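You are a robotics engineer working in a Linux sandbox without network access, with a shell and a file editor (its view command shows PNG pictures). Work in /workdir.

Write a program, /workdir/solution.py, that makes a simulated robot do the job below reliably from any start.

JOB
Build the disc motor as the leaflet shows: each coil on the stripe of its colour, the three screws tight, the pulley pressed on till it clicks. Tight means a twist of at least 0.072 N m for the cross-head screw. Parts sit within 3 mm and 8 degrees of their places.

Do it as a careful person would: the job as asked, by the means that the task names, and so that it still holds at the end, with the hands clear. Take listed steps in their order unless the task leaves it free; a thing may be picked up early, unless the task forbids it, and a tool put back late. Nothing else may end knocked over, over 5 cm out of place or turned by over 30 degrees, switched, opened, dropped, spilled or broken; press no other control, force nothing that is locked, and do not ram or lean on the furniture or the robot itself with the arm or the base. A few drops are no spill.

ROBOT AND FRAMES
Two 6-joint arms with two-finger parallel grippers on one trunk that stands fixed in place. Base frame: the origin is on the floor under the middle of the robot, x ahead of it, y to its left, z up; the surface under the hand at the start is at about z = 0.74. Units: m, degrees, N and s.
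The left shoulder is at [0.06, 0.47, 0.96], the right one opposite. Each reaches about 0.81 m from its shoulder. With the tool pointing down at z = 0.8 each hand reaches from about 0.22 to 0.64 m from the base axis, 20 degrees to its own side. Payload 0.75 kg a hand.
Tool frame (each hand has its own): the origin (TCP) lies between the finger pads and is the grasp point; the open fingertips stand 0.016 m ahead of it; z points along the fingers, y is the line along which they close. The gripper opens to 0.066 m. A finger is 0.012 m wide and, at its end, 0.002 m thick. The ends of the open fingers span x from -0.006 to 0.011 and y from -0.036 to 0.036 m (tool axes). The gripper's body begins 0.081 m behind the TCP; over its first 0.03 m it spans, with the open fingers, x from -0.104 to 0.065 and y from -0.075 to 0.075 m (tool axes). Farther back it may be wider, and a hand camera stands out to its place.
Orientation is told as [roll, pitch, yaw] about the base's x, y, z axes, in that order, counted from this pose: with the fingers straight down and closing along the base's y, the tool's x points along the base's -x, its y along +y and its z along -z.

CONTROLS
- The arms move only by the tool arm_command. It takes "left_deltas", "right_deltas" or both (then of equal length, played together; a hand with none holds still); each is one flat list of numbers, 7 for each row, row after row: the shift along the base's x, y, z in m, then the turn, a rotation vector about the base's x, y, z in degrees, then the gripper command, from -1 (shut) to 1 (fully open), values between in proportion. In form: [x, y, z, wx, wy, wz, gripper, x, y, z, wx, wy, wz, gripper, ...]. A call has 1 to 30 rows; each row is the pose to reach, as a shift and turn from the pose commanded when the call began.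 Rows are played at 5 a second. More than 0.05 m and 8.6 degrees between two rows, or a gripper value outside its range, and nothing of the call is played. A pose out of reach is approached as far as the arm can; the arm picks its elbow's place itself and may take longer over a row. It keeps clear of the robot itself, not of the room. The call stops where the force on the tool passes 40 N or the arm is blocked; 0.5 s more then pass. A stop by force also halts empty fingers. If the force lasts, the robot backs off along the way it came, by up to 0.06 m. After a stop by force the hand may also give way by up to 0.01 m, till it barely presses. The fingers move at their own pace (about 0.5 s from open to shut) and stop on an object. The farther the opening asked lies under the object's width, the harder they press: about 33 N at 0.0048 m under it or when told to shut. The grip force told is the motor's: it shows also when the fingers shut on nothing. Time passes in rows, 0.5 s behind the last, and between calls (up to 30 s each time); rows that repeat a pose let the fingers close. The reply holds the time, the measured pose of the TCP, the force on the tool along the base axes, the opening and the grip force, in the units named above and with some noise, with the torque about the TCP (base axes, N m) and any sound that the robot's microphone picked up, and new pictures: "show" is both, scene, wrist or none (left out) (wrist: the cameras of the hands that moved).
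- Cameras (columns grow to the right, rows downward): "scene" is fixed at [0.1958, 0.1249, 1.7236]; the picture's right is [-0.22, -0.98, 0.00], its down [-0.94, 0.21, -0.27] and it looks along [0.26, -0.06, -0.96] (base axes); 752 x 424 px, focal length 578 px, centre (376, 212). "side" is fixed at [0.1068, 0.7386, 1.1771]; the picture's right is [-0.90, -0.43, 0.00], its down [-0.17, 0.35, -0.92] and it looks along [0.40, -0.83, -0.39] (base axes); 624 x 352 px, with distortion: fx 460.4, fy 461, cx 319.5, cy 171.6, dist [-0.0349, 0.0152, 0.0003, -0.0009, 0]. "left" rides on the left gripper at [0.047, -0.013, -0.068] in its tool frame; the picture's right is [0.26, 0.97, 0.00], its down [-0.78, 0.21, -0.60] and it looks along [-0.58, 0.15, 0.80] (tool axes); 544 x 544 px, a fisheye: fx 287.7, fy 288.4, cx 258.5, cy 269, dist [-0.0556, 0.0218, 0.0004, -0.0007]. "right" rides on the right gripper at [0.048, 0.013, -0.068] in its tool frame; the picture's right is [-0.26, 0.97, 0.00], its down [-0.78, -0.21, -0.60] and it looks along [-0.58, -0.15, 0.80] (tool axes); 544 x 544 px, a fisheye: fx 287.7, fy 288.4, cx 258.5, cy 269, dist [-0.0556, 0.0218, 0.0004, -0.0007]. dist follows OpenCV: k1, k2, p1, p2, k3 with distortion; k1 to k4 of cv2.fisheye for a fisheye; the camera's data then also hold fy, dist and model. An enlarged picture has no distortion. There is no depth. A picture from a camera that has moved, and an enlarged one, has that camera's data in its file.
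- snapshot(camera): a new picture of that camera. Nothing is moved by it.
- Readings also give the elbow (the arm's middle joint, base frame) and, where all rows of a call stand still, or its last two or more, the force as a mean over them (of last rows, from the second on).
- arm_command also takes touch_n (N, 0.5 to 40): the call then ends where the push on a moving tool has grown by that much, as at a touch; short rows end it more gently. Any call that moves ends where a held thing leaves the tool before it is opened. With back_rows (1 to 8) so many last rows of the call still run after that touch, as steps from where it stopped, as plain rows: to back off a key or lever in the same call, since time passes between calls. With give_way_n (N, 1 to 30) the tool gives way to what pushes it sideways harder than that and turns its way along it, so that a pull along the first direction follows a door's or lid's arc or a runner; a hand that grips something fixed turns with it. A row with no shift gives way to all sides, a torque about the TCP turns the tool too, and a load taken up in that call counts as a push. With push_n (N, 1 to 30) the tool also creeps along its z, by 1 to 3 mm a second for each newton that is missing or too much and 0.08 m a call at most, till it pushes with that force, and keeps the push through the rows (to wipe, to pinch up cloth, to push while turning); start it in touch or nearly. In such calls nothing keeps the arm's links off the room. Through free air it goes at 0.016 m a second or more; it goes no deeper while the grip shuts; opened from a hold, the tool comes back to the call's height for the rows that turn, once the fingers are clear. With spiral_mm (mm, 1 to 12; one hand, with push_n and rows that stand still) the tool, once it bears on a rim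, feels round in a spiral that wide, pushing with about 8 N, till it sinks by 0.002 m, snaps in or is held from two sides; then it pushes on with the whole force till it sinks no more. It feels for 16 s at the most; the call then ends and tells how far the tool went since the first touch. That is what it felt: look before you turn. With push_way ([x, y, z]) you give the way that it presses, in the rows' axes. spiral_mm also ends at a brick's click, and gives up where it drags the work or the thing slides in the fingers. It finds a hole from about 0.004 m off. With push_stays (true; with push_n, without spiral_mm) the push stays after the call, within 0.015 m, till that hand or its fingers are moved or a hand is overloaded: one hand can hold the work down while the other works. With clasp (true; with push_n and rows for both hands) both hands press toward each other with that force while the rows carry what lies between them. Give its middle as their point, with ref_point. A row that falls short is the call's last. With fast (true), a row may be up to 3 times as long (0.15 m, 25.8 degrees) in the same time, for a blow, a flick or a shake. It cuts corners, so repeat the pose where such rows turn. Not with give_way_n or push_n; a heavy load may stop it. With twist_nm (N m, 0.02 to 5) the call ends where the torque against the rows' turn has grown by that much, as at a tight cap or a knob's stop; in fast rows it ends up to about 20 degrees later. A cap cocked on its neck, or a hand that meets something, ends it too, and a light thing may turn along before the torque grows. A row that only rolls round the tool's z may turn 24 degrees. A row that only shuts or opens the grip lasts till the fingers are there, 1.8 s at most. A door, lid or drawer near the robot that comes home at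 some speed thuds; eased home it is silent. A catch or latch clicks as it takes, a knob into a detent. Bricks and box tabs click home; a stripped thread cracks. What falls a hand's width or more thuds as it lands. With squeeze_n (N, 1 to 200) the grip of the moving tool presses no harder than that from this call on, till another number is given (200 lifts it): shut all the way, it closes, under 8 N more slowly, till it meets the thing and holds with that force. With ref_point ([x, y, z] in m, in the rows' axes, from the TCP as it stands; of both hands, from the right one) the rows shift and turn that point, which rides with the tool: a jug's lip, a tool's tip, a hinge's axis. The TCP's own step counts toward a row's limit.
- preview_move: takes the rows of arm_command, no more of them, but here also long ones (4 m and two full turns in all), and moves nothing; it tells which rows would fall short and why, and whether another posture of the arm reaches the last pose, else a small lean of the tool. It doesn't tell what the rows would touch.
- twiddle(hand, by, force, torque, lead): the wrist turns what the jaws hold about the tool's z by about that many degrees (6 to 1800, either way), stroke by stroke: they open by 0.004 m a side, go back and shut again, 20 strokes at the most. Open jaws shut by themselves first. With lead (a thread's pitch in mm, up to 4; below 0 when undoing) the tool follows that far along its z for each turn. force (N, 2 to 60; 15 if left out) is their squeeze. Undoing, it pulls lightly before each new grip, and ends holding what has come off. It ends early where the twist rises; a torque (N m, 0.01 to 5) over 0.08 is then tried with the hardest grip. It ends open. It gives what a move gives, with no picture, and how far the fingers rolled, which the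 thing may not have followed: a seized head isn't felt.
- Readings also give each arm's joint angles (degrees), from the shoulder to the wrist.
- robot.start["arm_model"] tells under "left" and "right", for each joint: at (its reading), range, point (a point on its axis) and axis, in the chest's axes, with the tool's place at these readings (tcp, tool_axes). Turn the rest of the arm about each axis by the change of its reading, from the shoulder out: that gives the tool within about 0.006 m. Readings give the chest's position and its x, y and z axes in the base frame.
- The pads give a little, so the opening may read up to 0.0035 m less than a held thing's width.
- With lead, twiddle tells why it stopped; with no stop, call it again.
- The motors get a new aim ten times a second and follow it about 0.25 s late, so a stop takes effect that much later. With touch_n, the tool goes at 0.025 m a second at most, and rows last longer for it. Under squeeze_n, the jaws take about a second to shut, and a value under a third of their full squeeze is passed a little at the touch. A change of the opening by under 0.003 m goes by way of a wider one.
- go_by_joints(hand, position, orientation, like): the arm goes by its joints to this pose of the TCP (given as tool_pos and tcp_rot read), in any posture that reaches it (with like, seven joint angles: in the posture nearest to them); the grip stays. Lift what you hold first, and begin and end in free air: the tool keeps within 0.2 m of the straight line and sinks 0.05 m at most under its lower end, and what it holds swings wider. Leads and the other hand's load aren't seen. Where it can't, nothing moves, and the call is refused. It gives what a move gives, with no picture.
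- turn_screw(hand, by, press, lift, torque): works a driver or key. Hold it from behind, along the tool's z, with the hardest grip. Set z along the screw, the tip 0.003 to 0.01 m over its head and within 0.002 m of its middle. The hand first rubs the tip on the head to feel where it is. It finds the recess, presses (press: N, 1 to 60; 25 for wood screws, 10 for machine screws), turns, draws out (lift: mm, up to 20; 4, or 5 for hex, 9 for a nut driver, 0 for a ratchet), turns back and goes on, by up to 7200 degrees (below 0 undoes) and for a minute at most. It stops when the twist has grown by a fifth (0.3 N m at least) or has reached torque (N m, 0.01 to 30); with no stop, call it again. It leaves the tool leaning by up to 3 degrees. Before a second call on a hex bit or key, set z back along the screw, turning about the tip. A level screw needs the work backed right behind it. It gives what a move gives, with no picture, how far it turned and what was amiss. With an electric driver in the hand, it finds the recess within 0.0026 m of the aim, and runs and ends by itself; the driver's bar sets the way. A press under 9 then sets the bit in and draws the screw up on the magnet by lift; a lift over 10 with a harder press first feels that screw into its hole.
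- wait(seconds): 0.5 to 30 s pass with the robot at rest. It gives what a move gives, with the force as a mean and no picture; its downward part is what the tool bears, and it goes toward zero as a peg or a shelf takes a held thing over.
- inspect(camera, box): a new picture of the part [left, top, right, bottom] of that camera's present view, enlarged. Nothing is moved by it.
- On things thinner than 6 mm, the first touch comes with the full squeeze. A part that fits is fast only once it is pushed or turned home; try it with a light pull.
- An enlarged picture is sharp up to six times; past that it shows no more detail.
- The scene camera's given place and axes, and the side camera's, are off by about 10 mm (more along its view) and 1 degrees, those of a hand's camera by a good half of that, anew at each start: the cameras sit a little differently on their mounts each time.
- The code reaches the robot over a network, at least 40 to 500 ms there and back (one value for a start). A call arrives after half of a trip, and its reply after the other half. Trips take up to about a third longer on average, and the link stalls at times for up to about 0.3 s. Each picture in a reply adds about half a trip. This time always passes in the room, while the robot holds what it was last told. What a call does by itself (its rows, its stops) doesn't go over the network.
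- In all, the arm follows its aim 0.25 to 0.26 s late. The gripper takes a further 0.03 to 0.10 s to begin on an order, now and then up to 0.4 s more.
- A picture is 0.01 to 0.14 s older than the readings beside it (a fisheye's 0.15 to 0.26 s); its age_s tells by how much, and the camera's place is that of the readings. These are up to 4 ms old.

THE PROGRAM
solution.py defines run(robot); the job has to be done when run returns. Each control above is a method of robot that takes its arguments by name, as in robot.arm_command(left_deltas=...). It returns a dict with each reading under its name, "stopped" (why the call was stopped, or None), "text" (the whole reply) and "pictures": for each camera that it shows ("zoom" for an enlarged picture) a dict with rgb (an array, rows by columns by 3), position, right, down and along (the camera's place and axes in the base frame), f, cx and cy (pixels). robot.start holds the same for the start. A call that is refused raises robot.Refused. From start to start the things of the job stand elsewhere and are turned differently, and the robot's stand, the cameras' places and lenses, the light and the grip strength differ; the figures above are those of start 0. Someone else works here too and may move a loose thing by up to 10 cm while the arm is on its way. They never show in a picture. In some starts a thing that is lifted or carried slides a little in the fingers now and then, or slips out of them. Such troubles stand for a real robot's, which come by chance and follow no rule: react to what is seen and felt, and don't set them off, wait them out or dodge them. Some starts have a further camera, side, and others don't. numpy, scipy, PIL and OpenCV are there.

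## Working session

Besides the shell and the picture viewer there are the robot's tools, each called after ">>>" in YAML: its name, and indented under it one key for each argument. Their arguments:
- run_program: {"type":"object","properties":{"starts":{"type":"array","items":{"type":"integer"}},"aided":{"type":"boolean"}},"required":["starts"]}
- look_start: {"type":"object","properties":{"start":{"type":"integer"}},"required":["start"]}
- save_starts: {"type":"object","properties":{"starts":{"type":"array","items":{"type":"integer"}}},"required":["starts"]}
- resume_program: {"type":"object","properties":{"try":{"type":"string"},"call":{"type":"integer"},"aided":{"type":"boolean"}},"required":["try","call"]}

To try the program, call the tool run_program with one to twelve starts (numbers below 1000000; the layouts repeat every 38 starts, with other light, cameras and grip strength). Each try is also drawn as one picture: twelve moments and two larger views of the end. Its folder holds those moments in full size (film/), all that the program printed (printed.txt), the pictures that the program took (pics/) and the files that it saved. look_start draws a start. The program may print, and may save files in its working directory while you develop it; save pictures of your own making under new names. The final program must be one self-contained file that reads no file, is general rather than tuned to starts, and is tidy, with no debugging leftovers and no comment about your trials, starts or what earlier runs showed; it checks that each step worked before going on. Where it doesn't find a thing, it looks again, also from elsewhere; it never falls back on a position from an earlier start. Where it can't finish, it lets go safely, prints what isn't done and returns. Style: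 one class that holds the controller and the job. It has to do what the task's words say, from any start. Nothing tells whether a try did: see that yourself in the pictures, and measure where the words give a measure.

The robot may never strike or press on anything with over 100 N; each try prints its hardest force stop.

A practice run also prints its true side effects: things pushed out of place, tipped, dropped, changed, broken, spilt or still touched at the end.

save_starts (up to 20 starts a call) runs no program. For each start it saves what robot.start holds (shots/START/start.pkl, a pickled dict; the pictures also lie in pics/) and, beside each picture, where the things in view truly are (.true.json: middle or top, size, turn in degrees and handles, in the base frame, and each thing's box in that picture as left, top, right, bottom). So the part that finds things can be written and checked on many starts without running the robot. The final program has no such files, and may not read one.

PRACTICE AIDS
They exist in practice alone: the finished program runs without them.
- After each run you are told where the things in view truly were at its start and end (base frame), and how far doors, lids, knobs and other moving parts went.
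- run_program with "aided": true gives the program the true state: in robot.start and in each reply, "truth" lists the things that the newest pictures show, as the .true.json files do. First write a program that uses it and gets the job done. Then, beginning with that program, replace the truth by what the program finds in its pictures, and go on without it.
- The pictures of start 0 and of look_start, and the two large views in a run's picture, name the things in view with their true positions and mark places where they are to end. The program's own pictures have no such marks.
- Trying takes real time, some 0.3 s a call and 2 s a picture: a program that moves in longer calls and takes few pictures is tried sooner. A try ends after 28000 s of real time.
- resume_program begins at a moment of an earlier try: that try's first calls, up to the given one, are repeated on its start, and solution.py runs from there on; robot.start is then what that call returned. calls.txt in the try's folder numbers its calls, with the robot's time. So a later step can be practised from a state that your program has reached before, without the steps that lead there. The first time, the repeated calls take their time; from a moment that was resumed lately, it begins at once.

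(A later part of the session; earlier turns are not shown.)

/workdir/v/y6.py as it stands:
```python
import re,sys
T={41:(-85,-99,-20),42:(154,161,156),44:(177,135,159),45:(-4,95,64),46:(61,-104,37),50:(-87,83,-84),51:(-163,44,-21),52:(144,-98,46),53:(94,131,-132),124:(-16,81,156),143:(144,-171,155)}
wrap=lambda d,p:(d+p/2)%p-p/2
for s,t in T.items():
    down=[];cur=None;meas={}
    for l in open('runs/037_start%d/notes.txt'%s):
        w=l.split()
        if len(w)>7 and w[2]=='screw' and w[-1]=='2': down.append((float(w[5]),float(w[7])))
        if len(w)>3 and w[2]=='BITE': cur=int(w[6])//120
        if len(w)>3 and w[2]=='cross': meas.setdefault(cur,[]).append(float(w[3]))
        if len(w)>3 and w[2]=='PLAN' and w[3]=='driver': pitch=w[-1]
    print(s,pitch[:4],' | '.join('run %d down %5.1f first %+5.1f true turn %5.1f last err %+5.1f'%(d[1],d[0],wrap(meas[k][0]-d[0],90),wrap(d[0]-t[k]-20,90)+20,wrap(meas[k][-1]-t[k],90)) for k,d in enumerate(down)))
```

```bash
cd /workdir; python3 v/y6.py; grep -n 'PLAN screw' runs/037_start49/notes.txt | cut -c1-200; awk '/PLAN screw left/{f=1} f' runs/037_start49/notes.txt | grep -v settle | head -70 | cut -c1-170
```

```text
41 20.0 run 2196 down  27.3 first  +4.3 true turn  22.3 last err -11.4 | run 2179 down  11.2 first  +6.4 true turn  20.2 last err -19.5 | run 2199 down -21.1 first +28.3 true turn  -1.1 last err +11.3
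42 20.0 run 2181 down   0.9 first  +5.3 true turn  26.9 last err  +0.6 | run 2188 down   5.7 first  +2.8 true turn  24.7 last err  -0.0 | run 2184 down   6.8 first  -0.4 true turn  30.8 last err  -0.1
44 20.0 run 2180 down  25.2 first  +3.7 true turn  28.2 last err  +5.3 | run 2177 down -15.0 first  +2.4 true turn  30.0 last err  +0.2 | run 2180 down  12.0 first  -1.3 true turn  33.0 last err  +1.1
45 20.0 run 2178 down  22.3 first  +1.7 true turn  26.3 last err  -3.1 | run 2192 down  31.5 first  +2.5 true turn  26.5 last err  -2.6 | run 2181 down   3.5 first  -0.9 true turn  29.5 last err  -1.2
46 25.0 run 2248 down   1.5 first  -3.5 true turn  30.5 last err  -2.4 | run 2170 down  14.5 first  -0.7 true turn  28.5 last err  -2.3 | run 2170 down -27.6 first  +3.9 true turn  25.4 last err  -6.9
50 30.0 run 2185 down  29.8 first  +2.3 true turn  26.8 last err  -1.2 | run 2183 down  20.6 first  +0.8 true turn  27.6 last err  -1.1 | run 2183 down  32.0 first  +2.0 true turn  26.0 last err  -3.3
51 20.0 run 2175 down -43.6 first  +0.1 true turn  29.4 last err  -2.2 | run 2190 down -20.4 first  +2.5 true turn  25.6 last err  -2.7 | run 2176 down   6.3 first  +1.6 true turn  27.4 last err  -2.2
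52 20.0 run 2256 down -11.8 first  +3.8 true turn  24.2 last err  -1.0 | run 2195 down  20.6 first  -1.8 true turn  28.6 last err  -2.4 | run 2186 down -19.1 first  +3.1 true turn  24.9 last err  -0.6
53 20.0 run 2175 down  30.0 first  -4.0 true turn  26.0 last err  -3.5 | run 2359 down  37.0 first -40.3 true turn  -4.0 last err -19.2 | run 2186 down -23.3 first  +3.9 true turn  18.7 last err  -5.6
124 20.0 run 2180 down  11.8 first  -0.6 true turn  27.8 last err  -4.1 | run 2178 down  20.4 first  -1.3 true turn  29.4 last err  -0.7 | run 2181 down   2.0 first  +2.5 true turn  26.0 last err  +0.4
143 20.0 run 2180 down -11.8 first  +2.6 true turn  24.2 last err  -1.9 | run 2190 down  34.1 first  +3.0 true turn  25.1 last err  -0.8 | run 2178 down   1.6 first  +0.6 true turn  26.6 last err  -6.0
420:530 t864 PLAN screw right 0.1 [-188.  -68.    2.] tilt 0 w 9.2 [ 57. -48.  96.  -6.  41. -39.] [ 44. -38.  61.  -7.  66. -34.] the screw at 240 degrees
445:558 t909 PLAN screw right 1.34 [ -83. -137.    9.] tilt 0 w 9.2 [ 32. -46.  92.  18.  45. -98.] [ 51. -32.  52.  -5.  53. -13.] the screw at 120 degrees
470:585 t952 PLAN screw left 12.03 [123.  44.   1.] tilt 0 w 9.2 [-43. -11.  35.   1.  15.  -2.] [-45. -20.  41. -28.  23.  35.] the screw at 0 degrees
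609:717 t1128 PLAN screw right 8.67 [-88.  18.   3.] tilt 16 w 9.2 [ 59. -19.  39. -22.  81. 117.] [ 42. -32.  55.  -5.  40.  -8.] the screw at 0 degrees
616:727 t1169 PLAN screw right 11.79 [-75. -19.   5.] tilt 37 w 9.2 [ 52. -37.  73. -13.  45. -58.] [ 38. -34.  63.  25.  31. -50.] the screw at 0 degrees
623:736 t1209 PLAN screw right 8.95 [-88.  18.   3.] tilt 12 w 9.2 [ 60. -19.  38. -27.  82. 114.] [ 42. -32.  55.  -5.  40.  -8.] the screw at 0 degrees
630:745 t1250 PLAN screw right 5.56 [-78. -16.   7.] tilt 0 w 9.2 [ 58. -39.  81. -42.  37.  71.] [ 42. -29.  47.  -7.  50.  -6.] the screw at 0 degrees
635:748 t1258 PLAN screw right 13.6 [-79. -11.   5.] tilt 75 w 9.2 [ 60. -24.  49. -29.  73.  -8.] [ 32. -31.  63.  53.  40. -90.] the screw at 0 degrees
644:757 t1334 PLAN screw right 10.48 [-72.  30.   4.] tilt 0 w 9.2 [ 63. -22.  46. -37.  71. 102.] [ 42. -29.  47.  -7.  50.  -6.] the screw at 0 degrees
649:760 t1368 PLAN screw left 36.64 [-71.  30.   5.] tilt 91 w 9.2 [ -55.  -32.   73.    0.   13. -125.] [-39. -17.  47. -97.  34. 111.] the screw at 0 degrees
662:774 t1425 PLAN screw left 61.97 [-67.  30.   6.] tilt 99 w 5 [-61. -26.  58.  26.  34.  30.] [ -52.  -42.   84.    1.   48. -112.] [-145.  180.    5.]
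669:786 t1483 PLAN screw left 20.15 [ 22. 233.  -4.] tilt 49 w 9.2 [-38. -30.  59.   8.  57.  72.] [-50. -20.  36.   7.  28. -11.] the screw at 0 degrees
676:797 t1517 PLAN screw left 62.98 [ 70. 180.   1.] tilt 86 w 9.2 [-38. -16.  32.   5.  64.   6.] [-52. -42.  84.  -5.  47.  72.] [-145.  180.    5.]
683:806 t1547 PLAN screw right 53.93 [-55. 102.  14.] tilt 94 w 9.2 [ 60. -27.  58. -31.  33. -81.] [  6. -22.  46. -10.  78.   6.] [  95. -380.   -3.]
690:821 t1602 PLAN screw left 12.75 [ 75. 228.   6.] tilt 64 w 9.2 [-41. -18.  36.  24.  73. 109.] [-50. -20.  36.   7.  28. -11.] the screw at 0 degrees
697:831 t1631 PLAN screw left 59.51 [-55.  92.   3.] tilt 100 w 9.2 [-52. -21.  43.   5.  66.  19.] [ -49.  -43.   86.  -12.   44. -100.] [-145.  180.    5.]
702:834 t1660 PLAN screw left 29.06 [-59. 100.   5.] tilt 91 w 9.2 [-43. -37.  89. -89.  22. -85.] [-45. -21.  41. -29.  23.  35.] the screw at 0 degrees
585 t952 PLAN screw left 12.03 [123.  44.   1.] tilt 0 w 9.2 [-43. -11.  35.   1.  15.  -2.] [-45. -20.  41. -28.  23.  35.] the screw at 0 degrees
590 t970 examine 2 screw left 0.67 156 [ 1.83 -0.96  0.31] [ 0. -0.  1.]
590 t970 examine 0.8 screw left 0.69 159 [ 1.51 -0.74  0.42] [-0.  0.  1.]
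590 t970 examine 3.0 screw left 0.7 159 [ 0.72 -0.27  0.68] [-0.  0.  1.]
595 t978  at grip [-0.21  0.42 -0.73] [ 0.48  0.43 -0.55]
596 t979  gap 7.7 9.2 33.2
597 t981  gap 7.7 9.2
598 t981  hold 0.63 92 [-2.34  0.17  2.84  1.33 -0.96 -3.34]
601 t986  hold 0.69 92 [-0.35  0.12  0.03 -0.32 -0.42 -0.82]
602 t986  work 0.63 0.64 460 [ 0.35 -0.01  0.53  0.02 -0.01  0.11]
602 t986  lug 0.71 99 [ 0.25 -0.27 -0.12]
608 t994  over [-0.97 -0.91  1.9 ] [0.26 0.31 0.15]
609 t995    dip [-1.17 -1.49  0.13] [ 1.1 -2.4  0.2]
610 t996    dip [-1.07 -2.    0.05] [-6.4  5.9  1.4]
610 t996  bias [-0.52  0.58  0.33]
612 t998  hold 0.68 96 [ 0.46  0.08 -0.3  -1.03  0.59 -0.66]
613 t998  work 0.63 0.54 440 [0.16 0.51 0.41 0.25 0.36 0.3 ]
613 t998  lug 0.62 79 [ 1.25 -0.21 -0.5 ]
619 t1006  over [ 0.48 -0.87  5.09] [-0.38 -0.16 -0.  ]
620 t1008    dip [-0.55 -0.15  2.5 ] [-4.2  3.6  1.4]
621 t1009    dip [-0.92 -0.03  0.41] [-4.6  3.4  1.9]
621 t1009  bias [-1.44  1.44  0.88]
623 t1011  hold 0.67 97 [ 0.09 -0.05  0.28  0.29  0.27  0.25]
624 t1011  work 0.62 0.43 456 [-0.44  0.59 -0.03  0.56  0.98  0.11]
624 t1011  work 0.62 0.44 455 [-0.53  0.68 -0.03  0.55  0.93  0.16]
624 t1011  lug 0.67 94 [-0.6   0.64  0.27]
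630 t1019  over [ 0.25 -0.94  5.27] [ 1.09  0.18 -0.86]
631 t1020    dip [-0.98 -0.5  -0.08] [-4.9  4.7 -0.5]
632 t1022    dip [-0.4  -0.66 -0.13] [ 5.3 -5.8 -1.3]
632 t1022  bias [-1.68  1.92  1.1 ]
634 t1023  hold 0.69 97 [-0.07 -0.03 -0.53  0.16 -0.45  0.37]
635 t1023  work 0.62 0.54 461 [-0.18  0.07  0.05  0.44  0.56  0.15]
635 t1023  lug 0.64 91 [-0.18  0.14  0.02]
637 t1026  over [ 0.97 -0.27  4.43] [1.38 0.39 0.4 ]
638 t1028    dip [ 1.79 -0.93 -0.12] [-2.7  3.1 -0.4]
639 t1029    dip [ 3.25 -2.23  0.11] [ 9.  -8.4  1. ]
639 t1029  bias [-2.2   2.45  1.47]
641 t1030  hold 0.72 97 [-0.11  0.01 -0.01  0.39  0.65  0.25]
642 t1030  work 0.61 0.65 415 [ 0.17 -0.19  0.66 -0.24 -0.06  0.15]
642 t1030  lug 0.39 44 [ 0.02 -0.14 -0.03]
646 t1036  over [ 0.57 -0.96  6.04] [ 0.06 -0.03 -0.36]
647 t1038    dip [ 0.18  0.23 -0.83] [-8.8  7.   0.5]
648 t1039    dip [ 0.64 -0.82 -1.25] [-3.   2.   0.1]
648 t1039  bias [-1.42  1.56  1.01]
650 t1041  hold 0.68 95 [ 0.28 -0.2  -0.91 -1.57 -2.89 -0.38]
651 t1041  work 0.63 0.65 403 [ 0.19 -0.06  0.47 -0.23 -0.09  0.29]
651 t1041  lug 0.26 29 [-0.09 -0.21 -0.  ]
652 t1043  over [ 0.54 -1.02  5.35] [-0.11 -0.18 -0.17]
653 t1044    dip [ 1.5  -2.19 -0.96] [ 10.  -10.3   0.2]
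654 t1046    dip [ 2.11 -2.98 -0.86] [-3.1  4.6  1.1]
654 t1046  bias [-1.21  1.32  0.8 ]
656 t1047  hold 0.72 93 [-0.48  0.23  1.02  0.53  3.32 -0.01]
657 t1047  work 0.6 0.6 403 [ 0.17  0.3   0.9  -0.34 -0.02  0.04]
657 t1047  lug 0.27 34 [ 0.48 -0.24 -0.14]
660 t1052  over [ 0.96 -0.72  6.31] [-0.11 -0.22  0.03]
661 t1053    dip [ 0.1  -0.09 -0.99] [ 4.2 -4.4 -2.4]
662 t1054    dip [-0.12 -0.25 -1.07] [ 3.2 -2.7  0.1]
662 t1054  bias [-0.61  0.68  0.45]
664 t1056  hold 0.7 95 [-0.75  0.28  0.32 -0.61 -5.91  0.81]
665 t1056  work 0.65 0.67 435 [ 0.14 -0.16  0.42 -0.16 -0.06  0.16]
665 t1056  lug 0.55 68 [ 0.63 -0.68 -0.31]
668 t1061  over [ 0.74 -0.68  2.89] [ 0.31 -0.14 -0.26]
669 t1062    dip [ 0.33 -0.66  0.17] [ 6.3 -5.6 -0.3]
670 t1064    dip [ 0.26 -0.75  0.07] [-9.5  7.6  0. ]
670 t1064  bias [-1.35  1.49  0.8 ]
672 t1065  hold 0.68 93 [ 0.94 -0.32 -0.58  0.39  5.96 -0.33]
673 t1065  work 0.63 0.64 426 [ 0.23  0.17  0.55 -0.02 -0.02  0.17]
673 t1065  lug 0.42 52 [ 0.67 -0.79 -0.48]
676 t1070  over [ 0.22 -0.05  1.65] [ 0.32 -0.22  0.26]
677 t1072    dip [-0.06 -0.58 -0.34] [-8.4  8.8  0.4]
```

```bash
cd /workdir; awk '/PLAN screw left/{f=1} f' runs/037_start49/notes.txt | grep -v settle | sed -n 70,112p | cut -c1-170; cat v/y3.py | head -40; python3 v/y3.py | tail -60 | cut -c1-200
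```

```text
677 t1072    dip [-0.06 -0.58 -0.34] [-8.4  8.8  0.4]
678 t1073    dip [ 2.   -2.4   0.02] [ 2.8 -3.9  0.5]
678 t1073  bias [-1.39  1.49  1.11]
680 t1074  hold 0.68 101 [ 0.4   0.25 -0.73 -1.72 -3.63 -0.5 ]
681 t1074  work 0.61 0.56 398 [-0.03  0.67  0.55  0.33  0.52 -0.1 ]
681 t1074  lug 0.39 45 [ 1.1   0.02 -0.45]
684 t1079  over [ 1.47 -1.18  6.24] [-0.15 -0.11 -0.44]
685 t1081    dip [ 0.63 -0.1   0.02] [-9.6  9.  -0.8]
686 t1082    dip [ 1.81 -0.47  1.63] [-5.7  5.   1.4]
686 t1082  bias [-3.88  4.36  2.38]
688 t1083  hold 0.67 94 [-1.91  0.56  3.2   0.43  2.75 -0.24]
689 t1083  work 0.62 0.57 486 [ 0.61  0.16  0.66  0.25 -0.03 -0.  ]
689 t1083  lug 0.63 121 [ 0.36 -0.38 -0.19]
696 t1093  over [-1.13 -0.34  2.24] [ 0.71 -0.01  0.13]
697 t1094    dip [-4.57  2.21 -5.24] [-0.1  0.7 -1.7]
698 t1096    low [-2.16  0.15  7.18] [-5.6  4.5  0.8]
699 t1096  hold 0.67 78 [ 0.96 -0.53 -1.53 -0.41  1.17  0.06]
699 t1096  in 7.49 3.91 2.56
704 t1102  lug 0.62 304 [-0.28  0.17 -0.1 ]
704 t1102  head 0.23 92 [17.27  0.28  1.91] [ 0.7  -0.05  0.37]
704 t1102  lug 0.63 306 [-0.27  0.14 -0.12]
704 t1102  head 0.28 91 [15.26  0.51  1.18] [ 0.7  -0.08  0.35]
704 t1102 CHECKPOINT 
710 t1114  work 0.68 0.72 487 [ 1.17 -0.18 -0.78  0.38 -0.02 -0.01]
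711 t1114  lug 0.69 207 [ 0.36 -0.04 -0.28]
711 t1114  head 0.13 134 [6.78 0.21 0.44] [ 1.54 -0.22 -1.06]
711 t1114  lug 0.68 208 [ 0.36 -0.04 -0.28]
711 t1114  head 0.13 134 [6.8  0.23 0.39] [ 1.53 -0.22 -1.06]
717 t1128 found screw [-88.  18.   3.] [ 0.2  -0.21  0.96]
717 t1128 CHECKPOINT 
717 t1128 PLAN screw right 8.67 [-88.  18.   3.] tilt 16 w 9.2 [ 59. -19.  39. -22.  81. 117.] [ 42. -32.  55.  -5.  40.  -8.] the screw at 0 degrees
720 t1151 examine 2 screw right 0.24 87 [1.7  0.47 0.02] [ 0.2  -0.64  0.74]
720 t1151 examine 0.8 screw right 0.38 138 [2.17 1.02 6.67] [-0.11  0.41  0.91]
720 t1151 examine 3.0 screw right 0.25 142 [3.28 1.15 8.17] [-0.4   0.87  0.3 ]
720 t1151 CHECKPOINT 
727 t1169 found screw [-75. -19.   5.] [-0.35  0.49  0.8 ]
727 t1169 CHECKPOINT 
727 t1169 PLAN screw right 11.79 [-75. -19.   5.] tilt 37 w 9.2 [ 52. -37.  73. -13.  45. -58.] [ 38. -34.  63.  25.  31. -50.] the screw at 0 degrees
730 t1198 examine 2 screw right 0.3 45 [2.3  0.33 3.39] [-0.43  0.45  0.78]
730 t1198 examine 0.8 screw right 0.32 160 [-9.45 -1.42  2.81] [-0.21  0.03  0.98]
730 t1198 examine 3.0 screw right 0.26 166 [-3.47 -1.32  4.16] [0. 0. 1.]
730 t1198 CHECKPOINT 
736 t1209 found screw [-88.  18.   3.] [ 0.17 -0.13  0.98]
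import glob,re,sys,numpy as np,collections
D=collections.defaultdict(list); P=collections.defaultdict(list)
for run in sorted(glob.glob('/workdir/runs/03[57]_start*')):
    cur=None
    for l in open(run+'/notes.txt'):
        w=l.split()
        if len(w)<3: continue
        if w[2]=='PLAN': cur=('coil' if w[4]=='coil' else w[3]); P[cur].append([0,run[-11:],w[0]])
        if w[2]=='over' and cur: P[cur][-1][0]+=1
        if w[2]=='in': D[cur].append([float(x) for x in w[3:6]]+[run[-11:],w[0]])
for k,v in D.items():
    a=np.array([x[:3] for x in v]); print(k,len(a),'pct50/90',np.percentile(a,[50,90],axis=0).round(1).tolist())
    for j in range(3): print('   top',j,sorted(v,key=lambda x:-x[j])[:4])
for k,v in P.items(): print(k,collections.Counter(x[0] for x in v),[x for x in v if x[0]>3])
coil 144 pct50/90 [[3.9, 0.6, 1.6], [5.0, 1.0, 2.5]]
   top 0 [[9.8, 0.36, 7.64, '035_start48', '355'], [7.51, 0.38, 1.02, '037_start52', '232'], [7.15, 0.82, 2.06, '035_start47', '208'], [6.22, 0.69, 3.37, '037_start51', '205']]
   top 1 [[4.8, 1.92, 2.29, '035_start48', '153'], [2.8, 1.7, 2.06, '037_start49', '300'], [4.98, 1.67, 1.31, '037_start50', '231'], [3.0, 1.66, 1.59, '037_start53', '272']]
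   top 2 [[9.8, 0.36, 7.64, '035_start48', '355'], [5.22, 0.73, 3.5, '037_start51', '364'], [6.22, 0.69, 3.37, '037_start51', '205'], [4.69, 0.84, 3.17, '035_start40', '221']]
rotor 23 pct50/90 [[0.5, 0.7, 0.7], [1.0, 1.2, 2.0]]
   top 0 [[1.53, 0.06, 3.41, '035_start68', '331'], [1.3, 1.2, 0.31, '035_start39', '345'], [1.01, 0.39, 1.69, '037_start42', '336'], [0.98, 0.17, 0.35, '035_start69', '310']]
   top 1 [[0.22, 2.33, 2.1, '037_start50', '331'], [0.5, 1.95, 0.82, '037_start53', '351'], [1.3, 1.2, 0.31, '035_start39', '345'], [0.69, 1.16, 0.76, '037_start49', '422']]
   top 2 [[1.53, 0.06, 3.41, '035_start68', '331'], [0.63, 0.74, 2.24, '035_start67', '445'], [0.22, 2.33, 2.1, '037_start50', '331'], [0.55, 0.11, 1.75, '037_start45', '326']]
sleeve 23 pct50/90 [[10.8, 0.4, 3.2], [11.4, 1.2, 3.8]]
   top 0 [[11.55, 0.12, 3.41, '035_start38', '391'], [11.48, 0.94, 3.36, '037_start52', '390'], [11.42, 1.35, 2.51, '037_start51', '417'], [11.35, 0.37, 3.73, '035_start43', '489']]
   top 1 [[11.42, 1.35, 2.51, '037_start51', '417'], [10.41, 1.26, 4.27, '035_start69', '335'], [10.29, 1.19, 2.87, '035_start70', '327'], [8.82, 1.14, 2.96, '035_start47', '293']]
   top 2 [[9.57, 0.4, 4.35, '035_start40', '309'], [10.41, 1.26, 4.27, '035_start69', '335'], [8.46, 0.37, 3.76, '037_start49', '469'], [11.35, 0.37, 3.73, '035_start43', '489']]
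screw 68 pct50/90 [[8.2, 0.7, 1.7], [9.1, 1.4, 3.1]]
   top 0 [[10.01, 0.61, 1.32, '035_start40', '385'], [9.82, 0.92, 2.01, '035_start40', '353'], [9.81, 0.51, 0.6, '035_start70', '371'], [9.34, 0.14, 1.31, '035_start43', '554']]
   top 1 [[6.75, 4.68, 11.93, '035_start64', '366'], [7.49, 3.91, 2.56, '037_start49', '699'], [7.5, 3.65, 13.35, '035_start64', '387'], [6.12, 1.9, 0.51, '037_start45', '427']]
   top 2 [[7.5, 3.65, 13.35, '035_start64', '387'], [6.75, 4.68, 11.93, '035_start64', '366'], [8.22, 0.75, 3.75, '035_start47', '446'], [7.77, 0.47, 3.72, '035_start64', '397']]
driver 25 pct50/90 [[10.7, 0.8, 1.5], [11.7, 1.5, 2.2]]
   top 0 [[12.08, 1.38, 0.95, '035_start40', '806'], [11.75, 0.41, 0.96, '035_start39', '842'], [11.73, 0.59, 1.94, '035_start66', '880'], [11.69, 1.04, 0.29, '037_start45', '790']]
   top 1 [[10.82, 1.71, 0.35, '037_start51', '945'], [11.47, 1.71, 1.81, '037_start52', '991'], [10.64, 1.52, 1.07, '035_start39', '891'], [12.08, 1.38, 0.95, '035_start40', '806']]
   top 2 [[10.9, 1.31, 2.59, '035_start38', '1011'], [11.02, 0.3, 2.56, '37_start124', '787'], [10.4, 1.17, 2.17, '037_start42', '1117'], [9.83, 0.13, 2.13, '37_start143', '862']]
bearing 23 pct50/90 [[4.6, 0.7, 2.7], [5.9, 1.5, 4.1]]
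   top 0 [[6.76, 1.04, 1.7, '037_start45', '816'], [6.69, 1.11, 2.42, '035_start39', '916'], [6.07, 0.58, 1.32, '035_start39', '943'], [5.31, 0.75, 2.39, '037_start42', '1143']]
   top 1 [[4.69, 1.79, 5.63, '037_start46', '964'], [4.87, 1.54, 2.25, '035_start40', '835'], [4.55, 1.54, 4.01, '037_start52', '1038'], [4.96, 1.3, 1.59, '037_start50', '1025']]
   top 2 [[4.69, 1.79, 5.63, '037_start46', '964'], [4.57, 0.28, 5.17, '035_start64', '908'], [4.56, 1.08, 4.12, '035_start38', '1110'], [4.55, 1.54, 4.01, '037_start52', '1038']]
pulley 21 pct50/90 [[2.1, 0.6, 1.8], [2.8, 1.1, 2.4]]
   top 0 [[2.84, 0.32, 1.89, '037_start41', '1241'], [2.76, 1.06, 1.4, '037_start44', '885'], [2.75, 0.67, 1.52, '37_start143', '915'], [2.7, 0.18, 1.85, '035_start39', '968']]
   top 1 [[2.2, 1.28, 1.76, '37_start124', '839'], [2.38, 1.08, 1.36, '037_start51', '998'], [2.76, 1.06, 1.4, '037_start44', '885'], [1.24, 1.01, 2.06, '035_start70', '930']]
   top 2 [[2.08, 0.26, 3.01, '035_start40', '859'], [1.84, 0.2, 2.39, '037_start52', '1062'], [1.65, 0.85, 2.37, '035_start68', '996'], [2.14, 0.48, 2.3, '035_start69', '1165']]
bearing Counter({1: 44, 0: 5, 4: 1, 2: 1}) [[4, '035_start48', '37']]
coil Counter({0: 148, 1: 112, 2: 21, 3: 6, 4: 2, 7: 1, 13: 1, 14: 1, 6: 1}) [[7, '035_start48', '273'], [13, '035_start67', '288'], [14, '037_start41', '216'], [4, '037_start44', '281'], [6, '037_star
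rotor Counter({1: 20, 0: 12, 2: 2, 6: 1, 8: 1}) [[6, '035_start38', '305'], [8, '035_start43', '309']]
sleeve Counter({1: 23, 0: 5}) []
plate Counter({1: 22, 0: 5, 3: 1, 4: 1}) [[4, '037_start49', '474']]
screw Counter({1: 55, 0: 15, 2: 5, 3: 2, 7: 1, 4: 1, 11: 1, 6: 1}) [[7, '035_start47', '363'], [4, '035_start64', '344'], [11, '037_start49', '585'], [6, '037_start52', '479']]
driver Counter({4: 14, 8: 3, 5: 3, 6: 2, 2: 1, 3: 1, 9: 1}) [[8, '035_start38', '882'], [8, '035_start39', '732'], [5, '035_start40', '724'], [4, '035_start43', '918'], [6, '035_start47', '789'], [4, 
pulley Counter({1: 20, 0: 1, 2: 1}) []
```

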